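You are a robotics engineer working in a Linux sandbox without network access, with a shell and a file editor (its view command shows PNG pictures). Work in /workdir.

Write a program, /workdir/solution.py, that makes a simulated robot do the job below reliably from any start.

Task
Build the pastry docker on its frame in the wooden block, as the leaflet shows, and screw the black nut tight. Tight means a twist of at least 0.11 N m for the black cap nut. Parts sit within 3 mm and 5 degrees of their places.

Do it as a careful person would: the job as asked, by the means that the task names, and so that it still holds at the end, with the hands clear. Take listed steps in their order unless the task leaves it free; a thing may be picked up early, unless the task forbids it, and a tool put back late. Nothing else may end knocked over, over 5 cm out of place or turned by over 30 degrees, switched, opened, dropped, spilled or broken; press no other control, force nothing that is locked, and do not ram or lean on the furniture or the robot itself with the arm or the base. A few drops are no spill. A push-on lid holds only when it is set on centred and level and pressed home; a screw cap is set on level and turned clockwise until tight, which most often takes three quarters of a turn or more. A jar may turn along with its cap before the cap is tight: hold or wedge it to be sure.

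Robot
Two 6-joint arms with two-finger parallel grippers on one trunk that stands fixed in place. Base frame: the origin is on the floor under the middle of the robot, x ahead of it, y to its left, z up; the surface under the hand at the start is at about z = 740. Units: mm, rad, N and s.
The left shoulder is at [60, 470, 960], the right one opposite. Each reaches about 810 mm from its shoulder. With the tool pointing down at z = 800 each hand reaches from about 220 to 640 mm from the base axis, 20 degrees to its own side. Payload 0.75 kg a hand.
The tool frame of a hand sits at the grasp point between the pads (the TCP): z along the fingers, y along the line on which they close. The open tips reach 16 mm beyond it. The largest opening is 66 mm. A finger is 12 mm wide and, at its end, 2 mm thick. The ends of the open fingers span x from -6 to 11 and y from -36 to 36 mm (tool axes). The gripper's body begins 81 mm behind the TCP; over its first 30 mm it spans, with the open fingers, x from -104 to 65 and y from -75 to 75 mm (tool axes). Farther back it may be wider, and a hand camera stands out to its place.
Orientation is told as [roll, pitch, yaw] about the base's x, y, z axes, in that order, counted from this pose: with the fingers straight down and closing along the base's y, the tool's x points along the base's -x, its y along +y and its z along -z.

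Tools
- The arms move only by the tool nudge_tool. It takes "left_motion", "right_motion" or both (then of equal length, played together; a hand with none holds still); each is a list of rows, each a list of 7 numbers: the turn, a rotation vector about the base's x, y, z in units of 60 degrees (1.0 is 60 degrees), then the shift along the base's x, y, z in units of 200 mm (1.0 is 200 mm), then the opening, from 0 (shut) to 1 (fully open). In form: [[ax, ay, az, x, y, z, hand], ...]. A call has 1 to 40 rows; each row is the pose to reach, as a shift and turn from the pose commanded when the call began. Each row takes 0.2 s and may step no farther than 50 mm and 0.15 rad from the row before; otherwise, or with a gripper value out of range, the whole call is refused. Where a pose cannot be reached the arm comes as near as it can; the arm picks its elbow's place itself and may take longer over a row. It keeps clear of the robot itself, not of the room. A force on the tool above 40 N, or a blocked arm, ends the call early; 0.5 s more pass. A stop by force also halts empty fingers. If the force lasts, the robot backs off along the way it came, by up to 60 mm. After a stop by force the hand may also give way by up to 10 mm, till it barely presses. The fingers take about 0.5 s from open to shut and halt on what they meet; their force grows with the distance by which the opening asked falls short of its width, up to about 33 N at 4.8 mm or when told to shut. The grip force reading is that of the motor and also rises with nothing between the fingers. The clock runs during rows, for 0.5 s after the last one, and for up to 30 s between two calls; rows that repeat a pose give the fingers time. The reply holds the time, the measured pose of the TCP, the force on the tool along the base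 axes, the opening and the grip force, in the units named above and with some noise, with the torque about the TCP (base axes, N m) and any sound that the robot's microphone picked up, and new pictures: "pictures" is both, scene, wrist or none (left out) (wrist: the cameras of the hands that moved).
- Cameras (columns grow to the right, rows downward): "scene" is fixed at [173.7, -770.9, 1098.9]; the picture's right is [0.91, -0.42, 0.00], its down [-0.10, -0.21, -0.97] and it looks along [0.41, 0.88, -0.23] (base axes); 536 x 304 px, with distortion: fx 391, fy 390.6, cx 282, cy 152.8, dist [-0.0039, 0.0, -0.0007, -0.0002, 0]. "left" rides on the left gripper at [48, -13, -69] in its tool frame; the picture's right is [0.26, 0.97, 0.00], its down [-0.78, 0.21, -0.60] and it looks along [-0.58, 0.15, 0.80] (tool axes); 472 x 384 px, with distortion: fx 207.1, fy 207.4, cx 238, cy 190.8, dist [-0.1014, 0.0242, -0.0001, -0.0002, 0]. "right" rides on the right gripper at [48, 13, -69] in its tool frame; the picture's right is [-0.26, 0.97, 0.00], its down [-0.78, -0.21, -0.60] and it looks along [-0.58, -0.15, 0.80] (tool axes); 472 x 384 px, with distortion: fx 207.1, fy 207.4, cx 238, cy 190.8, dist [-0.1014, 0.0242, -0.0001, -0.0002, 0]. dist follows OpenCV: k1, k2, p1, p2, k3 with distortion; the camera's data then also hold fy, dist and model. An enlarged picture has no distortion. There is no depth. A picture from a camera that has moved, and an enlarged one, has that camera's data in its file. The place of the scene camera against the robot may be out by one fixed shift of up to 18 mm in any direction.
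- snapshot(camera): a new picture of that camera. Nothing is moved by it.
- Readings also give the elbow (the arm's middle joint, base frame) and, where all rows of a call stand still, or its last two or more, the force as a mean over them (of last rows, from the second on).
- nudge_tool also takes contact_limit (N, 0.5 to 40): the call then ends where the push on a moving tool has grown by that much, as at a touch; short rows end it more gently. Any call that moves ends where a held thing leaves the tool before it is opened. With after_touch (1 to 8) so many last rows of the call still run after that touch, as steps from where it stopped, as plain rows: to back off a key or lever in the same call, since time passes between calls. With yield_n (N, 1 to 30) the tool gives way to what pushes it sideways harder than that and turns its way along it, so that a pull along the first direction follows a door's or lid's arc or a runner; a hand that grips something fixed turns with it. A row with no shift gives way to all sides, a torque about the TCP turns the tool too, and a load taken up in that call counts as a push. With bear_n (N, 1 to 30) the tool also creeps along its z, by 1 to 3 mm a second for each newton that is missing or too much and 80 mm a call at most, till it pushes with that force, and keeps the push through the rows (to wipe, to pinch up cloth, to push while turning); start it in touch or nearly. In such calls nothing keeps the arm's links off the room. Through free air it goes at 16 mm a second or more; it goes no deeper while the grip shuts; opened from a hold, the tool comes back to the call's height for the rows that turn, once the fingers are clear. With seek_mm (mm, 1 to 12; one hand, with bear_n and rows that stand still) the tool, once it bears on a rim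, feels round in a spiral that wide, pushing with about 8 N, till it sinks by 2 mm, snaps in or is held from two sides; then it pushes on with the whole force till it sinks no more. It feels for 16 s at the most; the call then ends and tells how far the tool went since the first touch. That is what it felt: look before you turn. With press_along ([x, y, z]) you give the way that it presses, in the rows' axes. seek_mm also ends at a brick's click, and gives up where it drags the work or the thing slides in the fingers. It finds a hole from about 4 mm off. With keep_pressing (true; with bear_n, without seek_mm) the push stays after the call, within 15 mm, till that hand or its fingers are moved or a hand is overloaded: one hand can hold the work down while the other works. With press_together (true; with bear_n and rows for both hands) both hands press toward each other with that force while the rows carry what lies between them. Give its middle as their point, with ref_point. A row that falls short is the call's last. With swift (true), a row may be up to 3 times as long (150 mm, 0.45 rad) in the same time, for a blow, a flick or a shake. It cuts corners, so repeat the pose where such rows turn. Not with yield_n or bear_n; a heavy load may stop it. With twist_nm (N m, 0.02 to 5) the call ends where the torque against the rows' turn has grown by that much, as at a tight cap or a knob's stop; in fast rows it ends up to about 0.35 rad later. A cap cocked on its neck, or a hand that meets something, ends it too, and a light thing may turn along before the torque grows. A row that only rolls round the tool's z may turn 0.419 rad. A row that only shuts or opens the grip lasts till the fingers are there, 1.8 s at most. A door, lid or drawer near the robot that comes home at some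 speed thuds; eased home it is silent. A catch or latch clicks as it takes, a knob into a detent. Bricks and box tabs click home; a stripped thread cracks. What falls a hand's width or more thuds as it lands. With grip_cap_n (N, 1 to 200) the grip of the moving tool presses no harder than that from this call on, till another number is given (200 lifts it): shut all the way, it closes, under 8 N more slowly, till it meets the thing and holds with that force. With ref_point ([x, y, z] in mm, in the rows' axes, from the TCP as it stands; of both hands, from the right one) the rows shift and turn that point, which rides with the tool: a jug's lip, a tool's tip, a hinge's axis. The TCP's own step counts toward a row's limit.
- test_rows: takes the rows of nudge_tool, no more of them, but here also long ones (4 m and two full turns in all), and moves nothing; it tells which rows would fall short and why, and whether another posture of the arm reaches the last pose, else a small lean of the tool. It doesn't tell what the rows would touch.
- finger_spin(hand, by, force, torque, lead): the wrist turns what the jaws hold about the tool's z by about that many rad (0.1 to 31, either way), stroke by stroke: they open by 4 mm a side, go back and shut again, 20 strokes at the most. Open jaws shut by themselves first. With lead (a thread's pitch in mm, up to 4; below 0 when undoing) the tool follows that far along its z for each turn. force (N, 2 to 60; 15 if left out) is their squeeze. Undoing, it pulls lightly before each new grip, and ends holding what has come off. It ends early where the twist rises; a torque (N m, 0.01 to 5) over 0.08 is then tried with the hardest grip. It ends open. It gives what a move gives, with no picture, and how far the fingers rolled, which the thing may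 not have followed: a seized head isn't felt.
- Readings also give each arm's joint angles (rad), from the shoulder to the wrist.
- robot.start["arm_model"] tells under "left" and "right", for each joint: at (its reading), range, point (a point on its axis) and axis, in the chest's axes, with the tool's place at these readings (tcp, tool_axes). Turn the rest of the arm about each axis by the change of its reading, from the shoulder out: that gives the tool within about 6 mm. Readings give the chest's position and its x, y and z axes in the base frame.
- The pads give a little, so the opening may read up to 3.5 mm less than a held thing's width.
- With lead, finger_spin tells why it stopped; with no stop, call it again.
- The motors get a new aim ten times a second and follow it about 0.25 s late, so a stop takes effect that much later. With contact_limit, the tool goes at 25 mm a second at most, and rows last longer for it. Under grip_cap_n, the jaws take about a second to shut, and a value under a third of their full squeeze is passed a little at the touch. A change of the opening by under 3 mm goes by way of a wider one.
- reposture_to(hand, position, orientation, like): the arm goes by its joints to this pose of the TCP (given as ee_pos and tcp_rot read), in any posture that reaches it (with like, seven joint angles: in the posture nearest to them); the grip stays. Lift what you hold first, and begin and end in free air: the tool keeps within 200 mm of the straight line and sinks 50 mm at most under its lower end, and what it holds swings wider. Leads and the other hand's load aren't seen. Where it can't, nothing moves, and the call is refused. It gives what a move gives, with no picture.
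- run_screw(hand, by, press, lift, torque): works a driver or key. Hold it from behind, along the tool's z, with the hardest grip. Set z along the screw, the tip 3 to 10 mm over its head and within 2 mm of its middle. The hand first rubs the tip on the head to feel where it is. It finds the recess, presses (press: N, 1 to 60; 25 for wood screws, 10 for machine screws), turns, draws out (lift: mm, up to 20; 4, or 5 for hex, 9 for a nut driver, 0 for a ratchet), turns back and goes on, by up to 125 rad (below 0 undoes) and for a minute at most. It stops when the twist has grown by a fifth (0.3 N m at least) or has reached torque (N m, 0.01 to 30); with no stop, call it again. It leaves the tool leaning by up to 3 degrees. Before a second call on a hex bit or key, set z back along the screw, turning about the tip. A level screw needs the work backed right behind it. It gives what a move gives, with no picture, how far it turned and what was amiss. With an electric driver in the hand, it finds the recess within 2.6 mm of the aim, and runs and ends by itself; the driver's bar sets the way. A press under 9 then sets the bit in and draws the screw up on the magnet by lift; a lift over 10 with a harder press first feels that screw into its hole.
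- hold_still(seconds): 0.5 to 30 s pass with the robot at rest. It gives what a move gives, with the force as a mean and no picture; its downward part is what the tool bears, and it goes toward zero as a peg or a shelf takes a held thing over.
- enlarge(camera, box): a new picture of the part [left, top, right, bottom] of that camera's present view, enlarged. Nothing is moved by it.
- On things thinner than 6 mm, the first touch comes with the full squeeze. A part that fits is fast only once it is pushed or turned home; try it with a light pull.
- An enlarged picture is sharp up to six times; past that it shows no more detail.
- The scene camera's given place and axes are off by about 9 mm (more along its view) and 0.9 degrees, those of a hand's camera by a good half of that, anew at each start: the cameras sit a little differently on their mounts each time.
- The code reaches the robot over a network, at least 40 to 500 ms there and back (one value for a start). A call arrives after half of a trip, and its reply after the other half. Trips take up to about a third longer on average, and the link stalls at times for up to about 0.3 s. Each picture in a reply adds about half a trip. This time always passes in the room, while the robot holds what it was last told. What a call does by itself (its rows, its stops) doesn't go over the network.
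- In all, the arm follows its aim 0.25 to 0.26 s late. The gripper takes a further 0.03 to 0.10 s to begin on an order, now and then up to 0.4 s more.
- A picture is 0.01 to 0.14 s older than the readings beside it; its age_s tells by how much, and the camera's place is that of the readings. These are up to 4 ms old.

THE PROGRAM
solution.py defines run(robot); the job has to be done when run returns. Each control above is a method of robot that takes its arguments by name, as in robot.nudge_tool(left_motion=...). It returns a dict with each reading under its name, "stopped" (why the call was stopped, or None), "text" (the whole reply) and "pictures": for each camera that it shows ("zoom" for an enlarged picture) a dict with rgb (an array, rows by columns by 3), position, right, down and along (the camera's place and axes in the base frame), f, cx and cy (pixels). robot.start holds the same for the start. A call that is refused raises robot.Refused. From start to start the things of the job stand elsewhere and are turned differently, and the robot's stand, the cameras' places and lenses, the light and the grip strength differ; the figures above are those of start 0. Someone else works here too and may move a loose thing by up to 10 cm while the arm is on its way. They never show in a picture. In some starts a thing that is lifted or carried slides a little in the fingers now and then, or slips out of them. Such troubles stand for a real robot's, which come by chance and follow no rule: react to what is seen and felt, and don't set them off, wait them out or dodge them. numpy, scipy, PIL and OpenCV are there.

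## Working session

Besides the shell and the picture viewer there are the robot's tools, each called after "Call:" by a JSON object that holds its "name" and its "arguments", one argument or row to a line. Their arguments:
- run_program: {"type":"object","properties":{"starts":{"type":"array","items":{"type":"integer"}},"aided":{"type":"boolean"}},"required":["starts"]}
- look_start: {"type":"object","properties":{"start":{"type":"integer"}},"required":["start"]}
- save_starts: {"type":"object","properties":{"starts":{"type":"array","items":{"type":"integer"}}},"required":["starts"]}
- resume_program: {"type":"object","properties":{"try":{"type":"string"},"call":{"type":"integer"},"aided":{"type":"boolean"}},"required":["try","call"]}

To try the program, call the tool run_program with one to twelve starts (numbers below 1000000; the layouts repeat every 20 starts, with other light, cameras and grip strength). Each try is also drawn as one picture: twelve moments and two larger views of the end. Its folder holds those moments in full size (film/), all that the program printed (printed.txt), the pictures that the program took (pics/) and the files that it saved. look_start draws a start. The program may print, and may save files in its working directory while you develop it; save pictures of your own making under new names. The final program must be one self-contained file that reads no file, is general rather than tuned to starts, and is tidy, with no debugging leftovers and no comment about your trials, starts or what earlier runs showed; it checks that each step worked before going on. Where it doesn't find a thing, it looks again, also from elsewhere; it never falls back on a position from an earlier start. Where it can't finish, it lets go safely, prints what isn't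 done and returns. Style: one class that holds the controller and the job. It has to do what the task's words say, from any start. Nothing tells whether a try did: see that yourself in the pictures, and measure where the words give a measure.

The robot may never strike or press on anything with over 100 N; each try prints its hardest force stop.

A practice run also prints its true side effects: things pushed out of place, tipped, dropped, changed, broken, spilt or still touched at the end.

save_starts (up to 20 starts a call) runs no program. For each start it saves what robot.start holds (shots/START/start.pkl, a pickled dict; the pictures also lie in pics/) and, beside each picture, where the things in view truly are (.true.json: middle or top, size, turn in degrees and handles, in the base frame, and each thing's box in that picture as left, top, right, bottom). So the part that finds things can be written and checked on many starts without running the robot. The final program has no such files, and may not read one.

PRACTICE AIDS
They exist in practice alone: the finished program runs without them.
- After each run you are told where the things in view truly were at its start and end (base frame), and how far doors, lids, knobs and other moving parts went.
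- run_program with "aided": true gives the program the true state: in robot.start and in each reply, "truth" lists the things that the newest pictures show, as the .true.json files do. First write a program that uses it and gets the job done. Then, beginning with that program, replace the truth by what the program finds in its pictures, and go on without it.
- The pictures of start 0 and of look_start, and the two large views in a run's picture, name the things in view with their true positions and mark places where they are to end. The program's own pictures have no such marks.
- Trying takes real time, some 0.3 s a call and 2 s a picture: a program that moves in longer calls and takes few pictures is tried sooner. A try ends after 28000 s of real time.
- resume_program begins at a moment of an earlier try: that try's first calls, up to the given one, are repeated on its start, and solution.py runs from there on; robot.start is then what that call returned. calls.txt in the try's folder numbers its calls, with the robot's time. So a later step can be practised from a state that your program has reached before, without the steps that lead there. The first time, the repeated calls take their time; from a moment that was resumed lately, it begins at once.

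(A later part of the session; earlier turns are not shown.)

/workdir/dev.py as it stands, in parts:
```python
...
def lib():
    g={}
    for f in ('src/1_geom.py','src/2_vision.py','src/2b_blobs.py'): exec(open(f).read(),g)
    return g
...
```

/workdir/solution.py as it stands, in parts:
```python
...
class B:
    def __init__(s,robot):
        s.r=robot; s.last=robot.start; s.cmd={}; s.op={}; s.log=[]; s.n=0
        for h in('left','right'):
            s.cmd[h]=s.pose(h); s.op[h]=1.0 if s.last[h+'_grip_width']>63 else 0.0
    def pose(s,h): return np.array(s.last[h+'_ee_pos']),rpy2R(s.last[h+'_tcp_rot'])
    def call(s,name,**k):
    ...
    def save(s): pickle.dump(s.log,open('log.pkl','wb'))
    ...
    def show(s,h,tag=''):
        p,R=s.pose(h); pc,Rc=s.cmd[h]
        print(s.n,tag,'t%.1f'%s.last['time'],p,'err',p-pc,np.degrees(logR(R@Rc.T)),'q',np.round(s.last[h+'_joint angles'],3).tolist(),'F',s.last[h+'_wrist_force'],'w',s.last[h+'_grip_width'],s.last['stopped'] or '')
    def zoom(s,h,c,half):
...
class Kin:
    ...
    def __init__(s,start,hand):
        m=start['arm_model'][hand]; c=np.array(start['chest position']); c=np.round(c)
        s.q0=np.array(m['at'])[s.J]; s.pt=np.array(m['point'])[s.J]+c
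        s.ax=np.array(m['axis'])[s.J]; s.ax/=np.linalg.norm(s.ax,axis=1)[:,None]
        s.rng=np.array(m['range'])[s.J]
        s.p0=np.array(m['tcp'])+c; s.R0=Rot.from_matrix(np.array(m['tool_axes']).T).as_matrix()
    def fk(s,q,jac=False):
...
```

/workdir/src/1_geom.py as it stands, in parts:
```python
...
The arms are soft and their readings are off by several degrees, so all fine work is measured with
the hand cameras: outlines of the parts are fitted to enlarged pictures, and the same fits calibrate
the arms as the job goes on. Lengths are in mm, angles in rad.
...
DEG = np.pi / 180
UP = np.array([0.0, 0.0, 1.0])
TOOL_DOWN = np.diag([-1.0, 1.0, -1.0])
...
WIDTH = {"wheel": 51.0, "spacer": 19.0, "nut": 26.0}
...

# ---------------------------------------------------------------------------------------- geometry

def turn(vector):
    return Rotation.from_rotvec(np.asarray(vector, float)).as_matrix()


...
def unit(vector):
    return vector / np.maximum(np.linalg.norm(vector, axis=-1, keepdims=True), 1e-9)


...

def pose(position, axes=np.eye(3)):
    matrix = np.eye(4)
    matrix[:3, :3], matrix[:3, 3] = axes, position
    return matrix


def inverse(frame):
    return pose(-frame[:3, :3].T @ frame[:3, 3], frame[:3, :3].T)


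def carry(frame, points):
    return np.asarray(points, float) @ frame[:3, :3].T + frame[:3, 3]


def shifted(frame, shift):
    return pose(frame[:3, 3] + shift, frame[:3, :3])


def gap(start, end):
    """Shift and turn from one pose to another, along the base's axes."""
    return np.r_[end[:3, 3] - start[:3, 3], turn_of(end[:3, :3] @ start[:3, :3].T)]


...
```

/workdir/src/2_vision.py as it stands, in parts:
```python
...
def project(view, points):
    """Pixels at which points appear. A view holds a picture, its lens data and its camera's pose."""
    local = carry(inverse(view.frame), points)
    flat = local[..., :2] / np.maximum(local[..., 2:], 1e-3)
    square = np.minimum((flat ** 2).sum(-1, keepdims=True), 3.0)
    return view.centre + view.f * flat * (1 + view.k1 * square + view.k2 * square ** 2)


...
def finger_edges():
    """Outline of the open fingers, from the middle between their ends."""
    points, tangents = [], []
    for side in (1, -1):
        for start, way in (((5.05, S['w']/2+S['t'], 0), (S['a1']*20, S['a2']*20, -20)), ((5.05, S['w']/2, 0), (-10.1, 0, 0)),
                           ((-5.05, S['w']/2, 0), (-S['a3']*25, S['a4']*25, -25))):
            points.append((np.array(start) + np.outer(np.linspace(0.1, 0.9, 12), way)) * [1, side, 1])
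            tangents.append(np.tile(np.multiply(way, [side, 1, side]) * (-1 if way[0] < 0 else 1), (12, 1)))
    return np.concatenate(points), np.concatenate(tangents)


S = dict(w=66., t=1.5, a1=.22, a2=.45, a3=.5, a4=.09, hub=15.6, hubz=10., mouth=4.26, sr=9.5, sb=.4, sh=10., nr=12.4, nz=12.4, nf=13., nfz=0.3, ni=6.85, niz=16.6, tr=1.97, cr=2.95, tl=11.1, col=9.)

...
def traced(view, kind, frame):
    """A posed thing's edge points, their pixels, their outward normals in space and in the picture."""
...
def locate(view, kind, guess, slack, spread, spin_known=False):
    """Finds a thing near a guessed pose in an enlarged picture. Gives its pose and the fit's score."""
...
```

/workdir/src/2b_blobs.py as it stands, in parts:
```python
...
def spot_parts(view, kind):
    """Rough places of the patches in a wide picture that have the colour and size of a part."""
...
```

View /workdir/v/a.png

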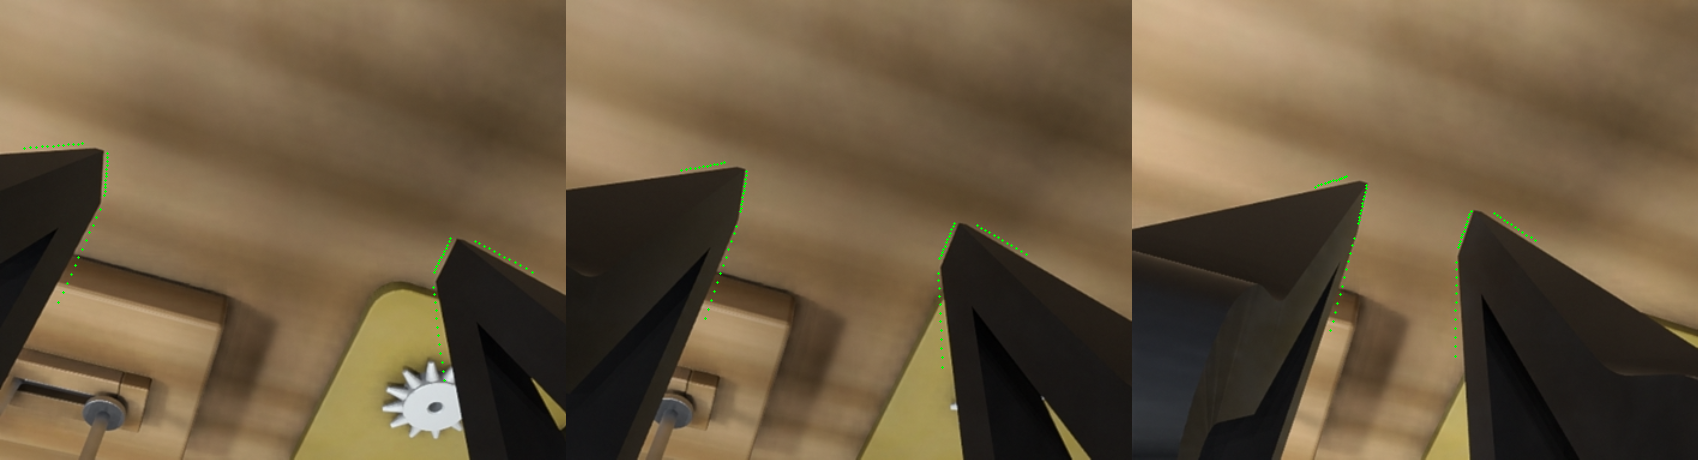

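```bash
cd /workdir; sed -i 's/(-1 if way\[0\] < 0 else 1)/(1 if way[0] < 0 else -1)/' src/2_vision.py; python t3.py
```

```text
[1.688, 0.208, 0.43, 0.322, 0.089, -2.779, -1.48, 8.402, 0.001] 0.21049528184959357 [1.   1.   0.66 0.92 1.   0.91]
[1.671, 0.208, 0.431, 0.314, 0.085, -2.771, -1.482, 8.405, 0.001] 0.19310780861677032 [1.   1.   0.91 1.   1.   0.91]
[1.684, 0.208, 0.429, 0.311, 0.085, -2.774, -1.483, 8.406, 0.001] 0.1569164365181926 [1.   1.   0.91 1.   0.92 0.83]
[1.68, 0.208, 0.43, 0.311, 0.084, -2.771, -1.482, 8.404, 0.001] 0.151639130628424 [1.   1.   0.91 0.92 0.92 0.75]
[1.678, 0.208, 0.43, 0.31, 0.084, -2.764, -1.482, 8.405, 0.001] 0.1396187465262974 [1.   1.   0.75 0.83 0.83 0.83]
```

```bash
cd /workdir; python - <<'EOF'
s=open('src/2_vision.py').read()
s=s.replace("S = dict(w=66., t=1.5, a1=.22, a2=.45, a3=.5, a4=.09, ","S = dict(w=66., t=1.68, a1=.208, a2=.43, a3=.31, a4=.085, ")
open('src/2_vision.py','w').write(s)
s=open('src/1_geom.py').read()
s=s.replace('''    return Rotation.from_rotvec(np.asarray(vector, float)).as_matrix()''','''    return cv2.Rodrigues(np.array(vector, float))[0]''')
s=s.replace('''

# ---------------------------------------------------------------------------------------- geometry''','''
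# The arms: the joints that move, how far friction holds each behind its aim, and where the fingers end.
JOINTS = [0, 1, 3, 4, 5, 6]
FRICTION = np.array([0.005, 0.014, 0.005, 0.003, 0.004, 0.004])
FINGERTIPS = np.array([3.4, 0.0, 16.0])
FULL_OPENING = 66.0
LEAN = 18 * DEG


# ---------------------------------------------------------------------------------------- geometry''')
s+='''
def between(start, end, share):
    change = gap(start, end) * share
    return pose(start[:3, 3] + change[:3], turn(change[3:]) @ start[:3, :3])


def leaning(heading, lean):
    """Tool axes with the jaws level and the fingers leaning out along a heading."""
    return turn(UP * heading) @ turn([0, -lean, 0]) @ TOOL_DOWN


def chain(arm, joints):
    """The pose of the fingertips at these joint angles, and how it changes with each joint."""
    frame, axes, points = np.eye(4), [], []
    for axis, point, angle in zip(arm.axes, arm.points, joints - arm.home_joints):
        axes.append(frame[:3, :3] @ axis)
        points.append(carry(frame, point))
        rotation = turn(axis * angle)
        frame = frame @ pose(point - rotation @ point, rotation)
    frame, axes = frame @ arm.home, np.array(axes)
    return frame, np.r_[np.cross(axes, frame[:3, 3] - points).T, axes.T]


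def solve_joints(arm, goal, joints):
    """Joint angles near the given ones that bring the fingertips to a pose, the elbow kept bent."""
    scale = np.repeat([1.0, 200.0], 3)
    for _ in range(40):
        frame, slopes = chain(arm, joints)
        miss, slopes = gap(frame, goal) * scale, slopes * scale[:, None]
        if np.linalg.norm(miss) < 0.01:
            break
        step = np.linalg.solve(slopes.T @ slopes + 4 * np.eye(6), slopes.T @ miss)
        joints = joints + step * min(1.0, 0.25 / np.abs(step).max())
        joints[2] = max(joints[2], 0.25)
    return joints

'''
open('src/1_geom.py','w').write(s)
EOF
cat > src/3_ctrl.py <<'EOF'

# ------------------------------------------------------------------------------------------- robot

class Docker:
    """The controller and the job. Hand poses are those of the point between the fingers' ends."""

    def __init__(self, robot):
        self.robot = robot
        self.reading = robot.start
        self.arms = [self.new_arm(name) for name in ("left", "right")]

    # ---- arms

    def new_arm(self, name):
        start = self.robot.start
        model, lens = start["arm_model"][name], start["pictures"][name]
        chest = pose(start["chest position"], np.array(start["chest axes"]).T)
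        tool = pose(model["tcp"], Rotation.from_matrix(np.array(model["tool_axes"]).T).as_matrix())
        arm = SimpleNamespace(
            name=name, lens=lens, home=chest @ tool @ pose(FINGERTIPS), home_joints=np.array(model["at"])[JOINTS],
            points=carry(chest, model["point"])[JOINTS], axes=unit(np.array(model["axis"])[JOINTS] @ chest[:3, :3].T),
            offsets=np.zeros(6), camera_twist=np.zeros(3), sightings=[],
            aim=None, push=np.zeros(6), extra_lag=np.zeros((2, 6)), opening=FULL_OPENING)
        arm.shoulder, arm.joints = arm.points[1], arm.home_joints
        arm.nominal_mount = inverse(self.read_pose(arm)) @ self.camera_pose(lens)
        arm.mount = arm.nominal_mount
        return arm

    def read_pose(self, arm):
        axes = Rotation.from_euler("xyz", self.reading[arm.name + "_tcp_rot"]).as_matrix() @ TOOL_DOWN
        return pose(self.reading[arm.name + "_ee_pos"], axes) @ pose(FINGERTIPS)

    def take(self, reading):
        self.reading = reading
        for arm in self.arms:
            arm.joints = solve_joints(arm, self.read_pose(arm), np.array(reading[arm.name + "_joint angles"])[JOINTS])

    def hand(self, arm, joints=None):
        """Where the hand truly is, as far as the calibration tells."""
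        return chain(arm, (arm.joints if joints is None else joints) + arm.offsets)[0]

    def heading_to(self, arm, point):
        return np.arctan2(point[1] - arm.shoulder[1], point[0] - arm.shoulder[0])

    def lag(self, arm, joints, push):
        """How far each joint's aim has to lead it: by its sag, and by its friction the way it is pushed."""
        reach = np.linalg.norm((chain(arm, joints)[0][:3, 3] - arm.shoulder)[:2])
        sag = np.array([0, -4.2e-5 * reach, -0.007, 0, -0.002, 0])
        return sag + push * FRICTION + (arm.extra_lag[0] * (1 - push) + arm.extra_lag[1] * (1 + push)) / 2

    def regain_aim(self, arm):
        """Gives the arm a known aim at its present place; all rows are counted from the aim."""
        arm.push = np.zeros(6)
        arm.aim = chain(arm, arm.joints + self.lag(arm, arm.joints, arm.push))[0] @ pose(-FINGERTIPS)
        angles = Rotation.from_matrix(arm.aim[:3, :3] @ TOOL_DOWN).as_euler("xyz")
        self.take(self.robot.reposture_to(hand=arm.name, position=arm.aim[:3, 3].tolist(), orientation=angles.tolist(),
                                          like=list(self.reading[arm.name + "_joint angles"])))

    def send(self, arm, aims, **options):
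        """Plays tool aims as rows. Gives the reason for an early stop, or None."""
        for first in range(0, len(aims), 40):
            batch, rows = aims[first:first + 40], []
            for aim in batch:
                change = gap(arm.aim, aim)
                rows.append([*(change[3:] / (60 * DEG)), *(change[:3] / 200), arm.opening / FULL_OPENING])
            self.take(self.robot.nudge_tool(**{arm.name + "_motion": np.array(rows).tolist()}, **options))
            arm.aim = batch[-1]
            if self.reading["stopped"]:
                stopped = self.reading["stopped"]
                self.regain_aim(arm)
                return stopped
        return None

    def glide(self, arm, *goals, pace=26.0, free=True, **options):
        """Moves the hand along straight lines through the goals, at about pace mm a row.

        Each joint's aim leads it by its lag. In free air, what is then missed improves the lags."""
        start, path = self.hand(arm), []
        for goal in goals:
            change = gap(start, goal)
            count = int(max(np.linalg.norm(change[:3]), 250 * np.linalg.norm(change[3:])) / pace) + 1
            path += [between(start, goal, k / count) for k in range(1, count + 1)]
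            start = goal
        last = path[-2] if len(path) > 1 else self.hand(arm)
        path[-1:] = [between(last, start, share) for share in (0.65, 0.92, 1.0)]
        joints, aims = arm.joints, [arm.aim]
        for step in path:
            wanted = solve_joints(arm, step, joints + arm.offsets) - arm.offsets
            arm.push, joints = np.clip(arm.push + (wanted - joints) / 0.0005, -1, 1), wanted
            aim = chain(arm, joints + self.lag(arm, joints, arm.push))[0] @ pose(-FINGERTIPS)
            count = int(np.abs(gap(aims[-1], aim)).reshape(2, 3).sum(1).dot([0, 0]) + max(
                np.linalg.norm(gap(aims[-1], aim)[:3]) / 48, np.linalg.norm(gap(aims[-1], aim)[3:]) / 0.14)) + 1
            aims += [between(aims[-1], aim, k / count) for k in range(1, count + 1)]
        stopped = self.send(arm, aims[1:], **options)
        if free and not stopped:
            shares = np.array([1 - arm.push, 1 + arm.push]) / 2
            arm.extra_lag = np.clip(arm.extra_lag + 0.6 * shares * (joints - arm.joints), -0.015, 0.015)
        return stopped

    def settle(self, arm, goal, within, tries=5):
        """Glides to a pose and corrects until the hand is within (across, in height) mm of it."""
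        for _ in range(tries):
            self.glide(arm, goal)
            miss = gap(self.hand(arm), goal)
            self.note("settle", miss[:3], miss[3:] / DEG)
            if np.hypot(miss[0], miss[1]) < within[0] and abs(miss[2]) < within[1]:
                return True
        return False

    def set_opening(self, arm, opening, **options):
        arm.opening = float(np.clip(opening, 0, FULL_OPENING))
        self.send(arm, [arm.aim] * 3, **options)
        return self.reading[arm.name + "_grip_width"]

    # ---- cameras

    @staticmethod
    def camera_pose(picture):
        axes = np.c_[picture["right"], picture["down"], picture["along"]]
        return pose(picture["position"], Rotation.from_matrix(axes).as_matrix())

    def camera(self, arm, joints=None):
        return self.hand(arm, joints) @ pose(0, turn(arm.camera_twist)) @ arm.mount

    def as_view(self, arm, picture, joints):
        bend = picture.get("dist", (0.0, 0.0))
        return SimpleNamespace(rgb=np.float32(picture["rgb"]), frame=self.camera(arm, joints), joints=joints,
                               f=picture["f"], centre=np.array([picture["cx"], picture["cy"]]), k1=bend[0], k2=bend[1])

    def look(self, arm, point=None, radius=None):
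        """A picture of the hand's camera: all of it, or enlarged to show radius mm around a point."""
        if point is None:
            picture = self.robot.snapshot(camera=arm.name)["pictures"][arm.name]
        else:
            whole = self.as_view(arm, arm.lens, arm.joints)
            size = np.array(whole.rgb.shape[1::-1])
            pixels = project(whole, point + radius * np.r_[whole.frame[:3, :2].T, -whole.frame[:3, :2].T])
            half = size * np.clip((np.ptp(pixels, axis=0) / size).max(), 1 / 6, 0.9) / 2
            middle = np.clip(project(whole, point), half, size - half)
            box = np.r_[middle - half, middle + half].round().astype(int).tolist()
            picture = self.robot.enlarge(camera=arm.name, box=box)["pictures"]["zoom"]
        read = self.camera_pose(picture) @ inverse(arm.nominal_mount)
        return self.as_view(arm, picture, solve_joints(arm, read, arm.joints))

    def find_camera(self, arm):
        """Measures how the camera sits on its mount, by the open fingers that it sees."""
        hand = self.hand(arm)
        view = self.look(arm, hand[:3, 3], 45)
        fingers, score = locate(view, "fingers", hand, 14, (20, 0.002))
        self.seen(view, "fingers", fingers, score)
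        if score > 0.7:
            arm.mount = shifted(arm.mount, -carry(inverse(hand), fingers[:3, 3]))
        return score > 0.7

    def viewpoint(self, arm, point, distance, heading=None, lean=LEAN):
        """A hand pose from which the camera sees a point at that distance, clear of the fingers."""
        axes = leaning(self.heading_to(arm, point) if heading is None else heading, lean)
        return pose(point - axes @ (arm.mount[:3, 3] + distance * unit(np.array([-0.25, -arm.mount[1, 3] / distance, 1]))), axes)

    def note(self, *words):
        pass

    def seen(self, view, kind, frame, score):
        pass

EOF
cat > src/9_dev.py <<'EOF'

import pickle, time
from PIL import Image
np.set_printoptions(precision=2, suppress=True, linewidth=220)
class Spy:
    def __init__(s, robot):
        s.robot=robot; s.start=robot.start; s.Refused=robot.Refused; s.n=0; s.t=0; s.truth=robot.start.get('truth'); s.log=[]
    def __getattr__(s, name):
        def f(**k):
            r=getattr(s.robot,name)(**k); s.n+=1; s.t=r.get('time',s.t)
            if r.get('truth'): s.truth=r['truth']
            s.log.append((s.n,name,k,{a:b for a,b in r.items() if a not in('pictures','text')}))
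            if r.get('stopped'): print('  [%d] STOPPED'%s.n,name,r['stopped'])
            extra=[l for l in r['text'].split('\n') if not l.startswith(('time','left_','right_','chest','left joints','right joints')) and 'it has an f' not in l and l.strip()] if name not in('snapshot',) else []
            if extra: print('  [%d] %s:'%(s.n,name),' | '.join(extra)[:400])
            return r
        return f
class Dev(Docker):
    def __init__(s, robot):
        s.fits=[]
        super().__init__(Spy(robot))
    def note(s,*w): print('[%d %.0fs]'%(s.robot.n,s.robot.t),*[round(x,2) if isinstance(x,float) else x for x in w])
    def seen(s,view,kind,frame,score):
        s.note('seen',kind,frame[:3,3],'axis',np.degrees(frame[:2,2]),'score',float(score))
        s.fits.append(dict(n=s.robot.n,kind=kind,frame=frame,score=score,cam=view.frame,joints=view.joints,f=view.f,centre=view.centre))
        im=np.clip(view.rgb,0,255).astype('uint8').copy(); Image.fromarray(im).save('raw_%03d.png'%s.robot.n)
        _,px,_,_,outer=traced(view,kind,frame)
        for u,o in zip(px,outer): cv2.circle(im,tuple(np.round(np.clip(u,-99,999)).astype(int)),0 if kind=='tip' else 1,(0,255,0) if o else (0,120,255),-1)
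        cv2.putText(im,'%d %s %.2f'%(s.robot.n,kind,score),(4,376),0,.6,(255,255,255),1)
        Image.fromarray(im).save('fit_%03d_%s.jpg'%(s.robot.n,kind),quality=88)
    def dump(s):
        pickle.dump(dict(fits=s.fits,log=s.robot.log,arms=[{k:v for k,v in vars(a).items() if k!='lens'} for a in s.arms]),open('log.pkl','wb'))
EOF
cat > x1.py <<'EOF'
def run(robot):
    d=Dev(robot); arm=d.arms[0]
    try:
        d.regain_aim(arm)
        d.glide(arm,pose([380,250,900],leaning(-.5,0)))
        d.note(d.find_camera(arm),arm.mount[:3,3])
        T={}
        for t in robot.start['truth']: T.setdefault(t['name'].split()[-1],[]).append(np.array(t['centre']))
        v=d.look(arm)
        def visit(kind,P,plan):
            d.glide(arm,d.viewpoint(arm,P,230)); v=d.look(arm)
            P=min(spot_parts(v,kind),key=lambda p:np.linalg.norm(p-P))+[0,0,4]; F=pose(P)
            for dist,hd,ln in plan:
                g=d.viewpoint(arm,F[:3,3],dist,d.heading_to(arm,P)+hd*DEG,ln*DEG)
                d.glide(arm,g); d.note('miss',gap(d.hand(arm),g)[:3],arm.extra_lag.ravel()*1000)
                v=d.look(arm,F[:3,3]+[0,0,5],WIDTH[kind]/2+16)
                G,sc=locate(v,kind,pose(F[:3,3]),18,(20,.1)); d.seen(v,kind,G,sc)
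                if sc>.45: F=G
            d.glide(arm,shifted(d.hand(arm),[0,0,60]))
        W=sorted([p for p in T['wheel'] if p[1]>0],key=lambda p:p[0])
        visit('wheel',W[0],[(180,0,18),(130,0,18),(130,20,18),(130,40,18),(130,20,18),(130,0,18),(130,-20,18),(130,-40,18),(130,-20,18),(130,0,18),(130,0,5),(130,0,28),(220,0,18)])
        visit('wheel',W[1],[(170,0,18),(130,0,18),(130,35,18),(130,0,18),(130,-35,18),(130,0,30)])
        visit('nut',T['nut'][0],[(170,0,18),(125,0,18),(125,30,18),(125,0,30)])
        visit('spacer',max(T['spacer'],key=lambda p:p[1]),[(160,0,18),(120,0,18),(120,0,30)])
        P=np.array([536,64.5,865.]); d.glide(arm,shifted(d.hand(arm),[0,0,80]))
        F=pose(P)
        for i,(dist,hd,ln) in enumerate([(150,0,22),(125,0,20),(125,-20,20),(125,-35,22),(125,-20,20),(125,0,20),(125,30,22)]):
            g=d.viewpoint(arm,F[:3,3],dist,d.heading_to(arm,P)+hd*DEG,ln*DEG); d.settle(arm,g,(1,1.5),3)
            v=d.look(arm,F[:3,3],45 if i==0 else 14); G,sc=locate(v,'tip',pose(F[:3,3]),40 if i==0 else 10,(20,.1)); d.seen(v,'tip',G,sc)
            if sc>.45: F=G
            C=F[:3,3]-82*F[:3,2]; v=d.look(arm,C,28); G,sc=locate(v,'collar',pose(C),15,(20,.1)); d.seen(v,'collar',G,sc)
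    finally: d.dump()
EOF
cat > mk.sh <<'EOF'
#!/bin/bash
cat src/[1-8]*.py src/9_dev.py $1 > solution.py
EOF
chmod +x mk.sh; ./mk.sh x1.py; python -m py_compile solution.py
```

```text
(no output)
```

Call:
{"name": "run_program", "arguments": {
  "starts": [5,10],
  "aided": true
}}

```text
start 5: the program ran to its end; ended at 130 s after 97 calls; force stops 0; side effects: none; picture: runs/007_start5/film.png
truly, at the start (base frame, mm): spiked wheel middle [511.0, 197.0, 754.0], turned -89.0 degrees; red spacer middle [625.0, -182.0, 754.0], turned -85.0 degrees; spiked wheel middle [511.0, -202.0, 754.0], turned -73.0 degrees; red spacer middle [624.0, 195.0, 754.0], turned -89.0 degrees; spiked wheel middle [617.0, 282.0, 754.0], turned -69.0 degrees; red spacer middle [513.0, -290.0, 754.0], turned -85.0 degrees; spiked wheel middle [622.0, -273.0, 754.0], turned -78.0 degrees; black cap nut middle [512.0, 285.0, 757.0], turned -89.0 degrees; docker frame middle [536.0, -13.0, 817.0], turned -90.0 degrees; yellow cutting board middle [569.0, -237.0, 744.0], turned -85.0 degrees; wooden assembly block middle [536.0, 0.0, 783.0], turned -90.0 degrees; yellow cutting board middle [568.0, 238.0, 744.0], turned -89.0 degrees
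truly, at the end (base frame, mm): spiked wheel middle [511.0, 197.0, 754.0], turned -89.0 degrees; red spacer middle [625.0, -182.0, 754.0], turned -85.0 degrees; spiked wheel middle [511.0, -202.0, 754.0], turned -73.0 degrees; red spacer middle [624.0, 195.0, 754.0], turned -89.0 degrees; spiked wheel middle [617.0, 282.0, 754.0], turned -69.0 degrees; red spacer middle [513.0, -290.0, 754.0], turned -85.0 degrees; spiked wheel middle [622.0, -273.0, 754.0], turned -78.0 degrees; black cap nut middle [512.0, 285.0, 757.0], turned -89.0 degrees; docker frame middle [536.0, -13.0, 817.0], turned -90.0 degrees; wooden assembly block middle [536.0, 0.0, 783.0], turned -90.0 degrees; yellow cutting board middle [568.0, 238.0, 744.0], turned -89.0 degrees; docker leaflet middle [836.0, 29.0, 873.0], turned -90.0 degrees; yellow cutting board middle [569.0, -237.0, 744.0], turned -85.0 degrees
.11 -1.39  2.15  1.07 -0.96  0.41  0.53 -1.91  0.91  4.5 ]
[58 83s] seen nut [504.8  275.23 743.24] axis [-1.59 -3.69] score 0.39
[62 89s] miss [-1.9   1.14 -2.65] [ 1.99  9.11 -6.87 -1.39  1.49  5.51  0.07  1.41  0.53 -2.74  4.05  4.5 ]
[63 89s] seen spacer [623.13 200.02 741.08] axis [-0.74 -8.82] score 0.68
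[64 92s] miss [ 1.28 -2.22 -0.56] [  1.99   9.11 -13.96  -1.39   1.49   5.51   0.36   5.82   0.53   1.27   4.18  -0.58]
[65 92s] seen spacer [622.9  194.76 742.2 ] axis [-0.66 -8.9 ] score 0.72
[66 94s] miss [ 2.47 -1.73  4.67] [  1.99   6.87 -13.96   2.35   1.06   5.51   0.16   5.82  -3.23   1.27   4.18  -3.11]
[67 94s] seen spacer [619.08 186.92 741.14] axis [-1.09 -8.1 ] score 0.7
[70 101s] settle [0.5  1.3  0.54] [ 0.31 -0.04 -0.03]
[71 102s] settle [1.04 0.77 0.78] [-0.17 -0.53  0.17]
[72 104s] settle [0.08 0.05 2.46] [-0.23  0.05  0.18]
[73 104s] seen tip [517.73  59.42 838.6 ] axis [ -0.32 -12.1 ] score 0.48
[74 104s] seen collar [532.3   78.86 764.4 ] axis [-0.22 -0.23] score 0.06
[75 106s] settle [-2.36 -2.17 -0.23] [-0.01  0.15 -0.01]
[76 108s] settle [-0.49  0.99 -0.44] [0.22 0.26 0.09]
[77 109s] settle [ 0.31 -0.77  0.49] [-0.31 -0.12 -0.2 ]
[78 109s] seen tip [518.69  48.33 824.51] axis [ 4.28 -4.61] score 0.16
[79 109s] seen collar [541.53  87.07 755.24] axis [ 0.49 -0.62] score 0.09
[80 112s] settle [-0.42  0.6   0.57] [ 0.25  0.14 -0.43]
[81 112s] seen tip [521.85  57.59 819.64] axis [ 0.86 -0.31] score 0.2
[82 112s] seen collar [531.35  81.9  779.84] axis [-0.96 -0.5 ] score 0.07
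[83 115s] settle [ 1.99 -0.62  0.07] [-0.18 -0.21 -0.07]
[84 117s] settle [ 0.63 -0.17 -0.44] [0.  0.  0.1]
[85 117s] seen tip [522.95  63.15 825.85] axis [ 2.67 -8.34] score 0.14
[86 117s] seen collar [536.8   76.1  766.91] axis [ 0.11 -0.93] score 0.11
[87 120s] settle [-2.41  1.02 -3.04] [ 0.31  0.49 -0.13]
[88 121s] settle [2.11 0.35 1.18] [ 0.03 -0.29 -0.05]
[89 122s] settle [ 0.66 -0.92  2.29] [-0.22 -0.43  0.07]
[90 122s] seen tip [524.25  55.32 813.78] axis [ 2.96 -1.2 ] score 0.22
[91 122s] seen collar [534.76  79.05 769.45] axis [-1.16  0.13] score 0.11
[92 126s] settle [0.03 0.93 0.48] [ 0.01 -0.16  0.13]
[93 126s] seen tip [513.21  51.5  834.14] axis [-0.73 -4.18] score 0.21
[94 126s] seen collar [538.9   87.56 760.46] axis [ 0.5  -0.21] score 0.09
[95 129s] settle [0.04 0.9  1.37] [-0.2  -0.19  0.  ]
[96 129s] seen tip [524.04  67.27 827.24] axis [ 0.73 -6.84] score 0.37
[97 129s] seen collar [522.08  89.74 778.54] axis [-0.74  0.38] score 0.04

start 10: the program ran to its end; ended at 137 s after 97 calls; force stops 0; side effects: none; picture: runs/007_start10/film.png
truly, at the start (base frame, mm): spiked wheel middle [507.0, 209.0, 754.0], turned -97.0 degrees; red spacer middle [632.0, -197.0, 754.0], turned -92.0 degrees; spiked wheel middle [517.0, -202.0, 754.0], turned -80.0 degrees; red spacer middle [618.0, 191.0, 754.0], turned -97.0 degrees; spiked wheel middle [623.0, 278.0, 754.0], turned -77.0 degrees; red spacer middle [508.0, -290.0, 754.0], turned -92.0 degrees; spiked wheel middle [618.0, -286.0, 754.0], turned -85.0 degrees; black cap nut middle [520.0, 296.0, 757.0], turned -97.0 degrees; docker frame middle [536.0, -13.0, 817.0], turned -90.0 degrees; wooden assembly block middle [536.0, 0.0, 783.0], turned -90.0 degrees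; yellow cutting board middle [570.0, -244.0, 744.0], turned -92.0 degrees
truly, at the end (base frame, mm): spiked wheel middle [507.0, 209.0, 754.0], turned -97.0 degrees; red spacer middle [632.0, -197.0, 754.0], turned -92.0 degrees; spiked wheel middle [517.0, -202.0, 754.0], turned -80.0 degrees; red spacer middle [554.0, 237.0, 754.0], turned -94.0 degrees; spiked wheel middle [623.0, 278.0, 754.0], turned -77.0 degrees; red spacer middle [508.0, -290.0, 754.0], turned -92.0 degrees; spiked wheel middle [618.0, -286.0, 754.0], turned -85.0 degrees; black cap nut middle [520.0, 296.0, 757.0], turned -97.0 degrees; docker frame middle [536.0, -13.0, 817.0], turned -90.0 degrees; wooden assembly block middle [536.0, 0.0, 783.0], turned -90.0 degrees; yellow cutting board middle [569.0, 242.0, 744.0], turned -97.0 degrees; docker leaflet middle [847.0, 37.0, 873.0], turned -89.0 degrees; yellow cutting board middle [570.0, -244.0, 744.0], turned -92.0 degrees
.83 -0.78 -0.9   0.89  2.12 -3.16 -2.84]
[58 87s] seen nut [518.64 296.54 750.08] axis [-2.44  0.42] score 0.54
[62 94s] miss [ 1.46 -0.32 -0.98] [  0.06   3.83 -13.1    1.32   1.25   1.84  -1.51   4.36   0.89  -0.39   2.77  -2.84]
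[63 94s] seen spacer [618.14 191.05 748.89] axis [ 1.34 -0.37] score 0.66
[64 97s] miss [ 1.06  0.59 -1.04] [ -0.81   3.83 -12.92   1.32   1.25   2.9   -1.51   5.59   0.89  -0.72  -0.53  -2.84]
[65 97s] seen spacer [608.64 195.36 752.34] axis [2.11 2.46] score 0.04
[66 99s] miss [ 0.39 -1.54  1.73] [  0.85   2.96 -12.92   1.32   1.37   4.73  -1.51   5.59  -0.53  -3.59  -0.53  -2.84]
[67 99s] seen spacer [617.55 196.29 732.82] axis [ 2.07 -0.58] score 0.03
[70 106s] settle [-0.59 -1.63  1.6 ] [-0.07 -0.09 -0.43]
[71 108s] settle [ 0.85 -0.14  1.3 ] [-0.15 -0.17 -0.2 ]
[72 108s] seen tip [535.74  65.06 865.16] axis [ 0.55 -0.16] score 0.83
[73 108s] seen collar [535.41  65.   783.69] axis [ 0.68 -0.61] score 0.83
[74 110s] settle [0.77 0.77 0.21] [ 0.07  0.08 -0.26]
[75 112s] settle [ 0.07  0.67 -0.19] [ 0.07  0.08 -0.15]
[76 112s] seen tip [536.27  64.91 864.66] axis [ 0.08 -0.19] score 0.79
[77 112s] seen collar [535.54  65.09 783.93] axis [ 0.96 -0.44] score 0.86
[78 115s] settle [-0.01 -0.19  0.33] [-0.2  -0.11  0.08]
[79 115s] seen tip [536.52  65.65 865.15] axis [ 0.21 -0.06] score 0.8
[80 115s] seen collar [536.34  65.63 783.16] axis [ 0.79 -0.05] score 0.83
[81 118s] settle [-0.91 -0.16 -0.12] [-0.11 -0.03 -0.03]
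[82 118s] seen tip [536.95  66.06 865.24] axis [-0.12  0.05] score 0.63
[83 118s] seen collar [536.69  65.65 782.61] axis [ 0.38 -0.38] score 0.94
[84 121s] settle [-1.21 -1.31  0.3 ] [-0.11  0.19  0.29]
[85 123s] settle [-0.5   1.06 -2.33] [0.5  0.16 0.12]
[86 124s] settle [ 0.06  0.34 -1.81] [0.09 0.3  0.11]
[87 124s] seen tip [536.58  65.48 865.03] axis [ 0.16 -0.01] score 0.84
[88 124s] seen collar [536.32  65.48 783.13] axis [ 0.79 -0.01] score 0.86
[89 128s] settle [ 1.52 -1.41  3.  ] [-0.26 -0.31 -0.26]
[90 129s] settle [ 0.77 -0.76  2.4 ] [-0.11 -0.13 -0.03]
[91 130s] settle [0.28 0.34 1.1 ] [-0.11 -0.13  0.08]
[92 130s] seen tip [536.43  64.81 864.76] axis [ 0.35 -0.14] score 0.74
[93 130s] seen collar [535.64  64.99 783.94] axis [ 1.23 -0.39] score 0.94
[94 134s] settle [0.52 1.03 0.39] [-0.14 -0.15  0.3 ]
[95 136s] settle [-0.47  0.41  0.17] [ 0.24  0.13 -0.26]
[96 136s] seen tip [535.94  64.32 864.9 ] axis [0.22 0.19] score 0.8
[97 136s] seen collar [535.39  64.03 783.89] axis [ 0.84 -0.75] score 0.91
```

```bash
cd /workdir && ls && cat mk.sh && cat src/1_geom.py
```

```text
__pycache__
an1.py
base.py
dev.py
e1.py
e2.py
e3.py
e4.py
fit0.py
g.py
kin.py
lay.py
mk.sh
mont.py
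pics
runs
shots
solution.py
src
start0
t1.py
t2.py
t3.py
v
x1.py
#!/bin/bash
cat src/[1-8]*.py src/9_dev.py $1 > solution.py
"""Builds the pastry docker: wheels and spacers in turn onto the axle, then the cap nut, screwed tight.

The arms are soft and their readings are off by several degrees, so all fine work is measured with
the hand cameras: outlines of the parts are fitted to enlarged pictures, and the same fits calibrate
the arms as the job goes on. Lengths are in mm, angles in rad.
"""
from types import SimpleNamespace

import cv2
import numpy as np
from scipy.ndimage import map_coordinates
from scipy.optimize import least_squares
from scipy.spatial.transform import Rotation

DEG = np.pi / 180
UP = np.array([0.0, 0.0, 1.0])
TOOL_DOWN = np.diag([-1.0, 1.0, -1.0])
TABLE_Z = 740.0

# The leaflet's order, and the parts' measures. A part's origin is the middle of its underside.
ORDER = ("wheel", "spacer", "wheel", "spacer", "wheel", "spacer", "wheel", "nut")
WIDTH = {"wheel": 51.0, "spacer": 19.0, "nut": 26.0}
HEIGHT = {"wheel": 10.0, "spacer": 10.0, "nut": 17.0}
SPIKE_PITCH = 30 * DEG
AXLE_LENGTH = 82.0
HANDLE_HEIGHT = 78.0

# Weights of red, green and blue that make a part brighter than whatever lies behind it.
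TINT = {"wheel": (-0.75, 0.0, 1.0), "spacer": (0.7, -1.0, 0.0), "nut": (-0.6, -0.6, 0.3),
        "collar": (-0.9, 0.0, 1.0), "tip": (-0.9, 0.0, 1.0), "fingers": (-0.5, -0.3, 0.0)}

# The arms: the joints that move, how far friction holds each behind its aim, and where the fingers end.
JOINTS = [0, 1, 3, 4, 5, 6]
FRICTION = np.array([0.005, 0.014, 0.005, 0.003, 0.004, 0.004])
FINGERTIPS = np.array([3.4, 0.0, 16.0])
FULL_OPENING = 66.0
LEAN = 18 * DEG


# ---------------------------------------------------------------------------------------- geometry

def turn(vector):
    return cv2.Rodrigues(np.array(vector, float))[0]


def turn_of(matrix):
    return Rotation.from_matrix(matrix).as_rotvec()


def unit(vector):
    return vector / np.maximum(np.linalg.norm(vector, axis=-1, keepdims=True), 1e-9)


def swing(start, end):
    """The shortest turn that takes one direction into another."""
    axis = np.cross(start, end)
    return turn(unit(axis) * np.arctan2(np.linalg.norm(axis), np.dot(start, end)))


def pose(position, axes=np.eye(3)):
    matrix = np.eye(4)
    matrix[:3, :3], matrix[:3, 3] = axes, position
    return matrix


def inverse(frame):
    return pose(-frame[:3, :3].T @ frame[:3, 3], frame[:3, :3].T)


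def carry(frame, points):
    return np.asarray(points, float) @ frame[:3, :3].T + frame[:3, 3]


def shifted(frame, shift):
    return pose(frame[:3, 3] + shift, frame[:3, :3])


def gap(start, end):
    """Shift and turn from one pose to another, along the base's axes."""
    return np.r_[end[:3, 3] - start[:3, 3], turn_of(end[:3, :3] @ start[:3, :3].T)]


def tilt_of(frame):
    return np.arccos(np.clip(frame[2, 2], -1, 1))


def between(start, end, share):
    change = gap(start, end) * share
    return pose(start[:3, 3] + change[:3], turn(change[3:]) @ start[:3, :3])


def leaning(heading, lean):
    """Tool axes with the jaws level and the fingers leaning out along a heading."""
    return turn(UP * heading) @ turn([0, -lean, 0]) @ TOOL_DOWN


def chain(arm, joints):
    """The pose of the fingertips at these joint angles, and how it changes with each joint."""
    frame, axes, points = np.eye(4), [], []
    for axis, point, angle in zip(arm.axes, arm.points, joints - arm.home_joints):
        axes.append(frame[:3, :3] @ axis)
        points.append(carry(frame, point))
        rotation = turn(axis * angle)
        frame = frame @ pose(point - rotation @ point, rotation)
    frame, axes = frame @ arm.home, np.array(axes)
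    return frame, np.r_[np.cross(axes, frame[:3, 3] - points).T, axes.T]


def solve_joints(arm, goal, joints):
    """Joint angles near the given ones that bring the fingertips to a pose, the elbow kept bent."""
    scale = np.repeat([1.0, 200.0], 3)
    for _ in range(40):
        frame, slopes = chain(arm, joints)
        miss, slopes = gap(frame, goal) * scale, slopes * scale[:, None]
        if np.linalg.norm(miss) < 0.01:
            break
        step = np.linalg.solve(slopes.T @ slopes + 4 * np.eye(6), slopes.T @ miss)
        joints = joints + step * min(1.0, 0.25 / np.abs(step).max())
        joints[2] = max(joints[2], 0.25)
    return joints
```

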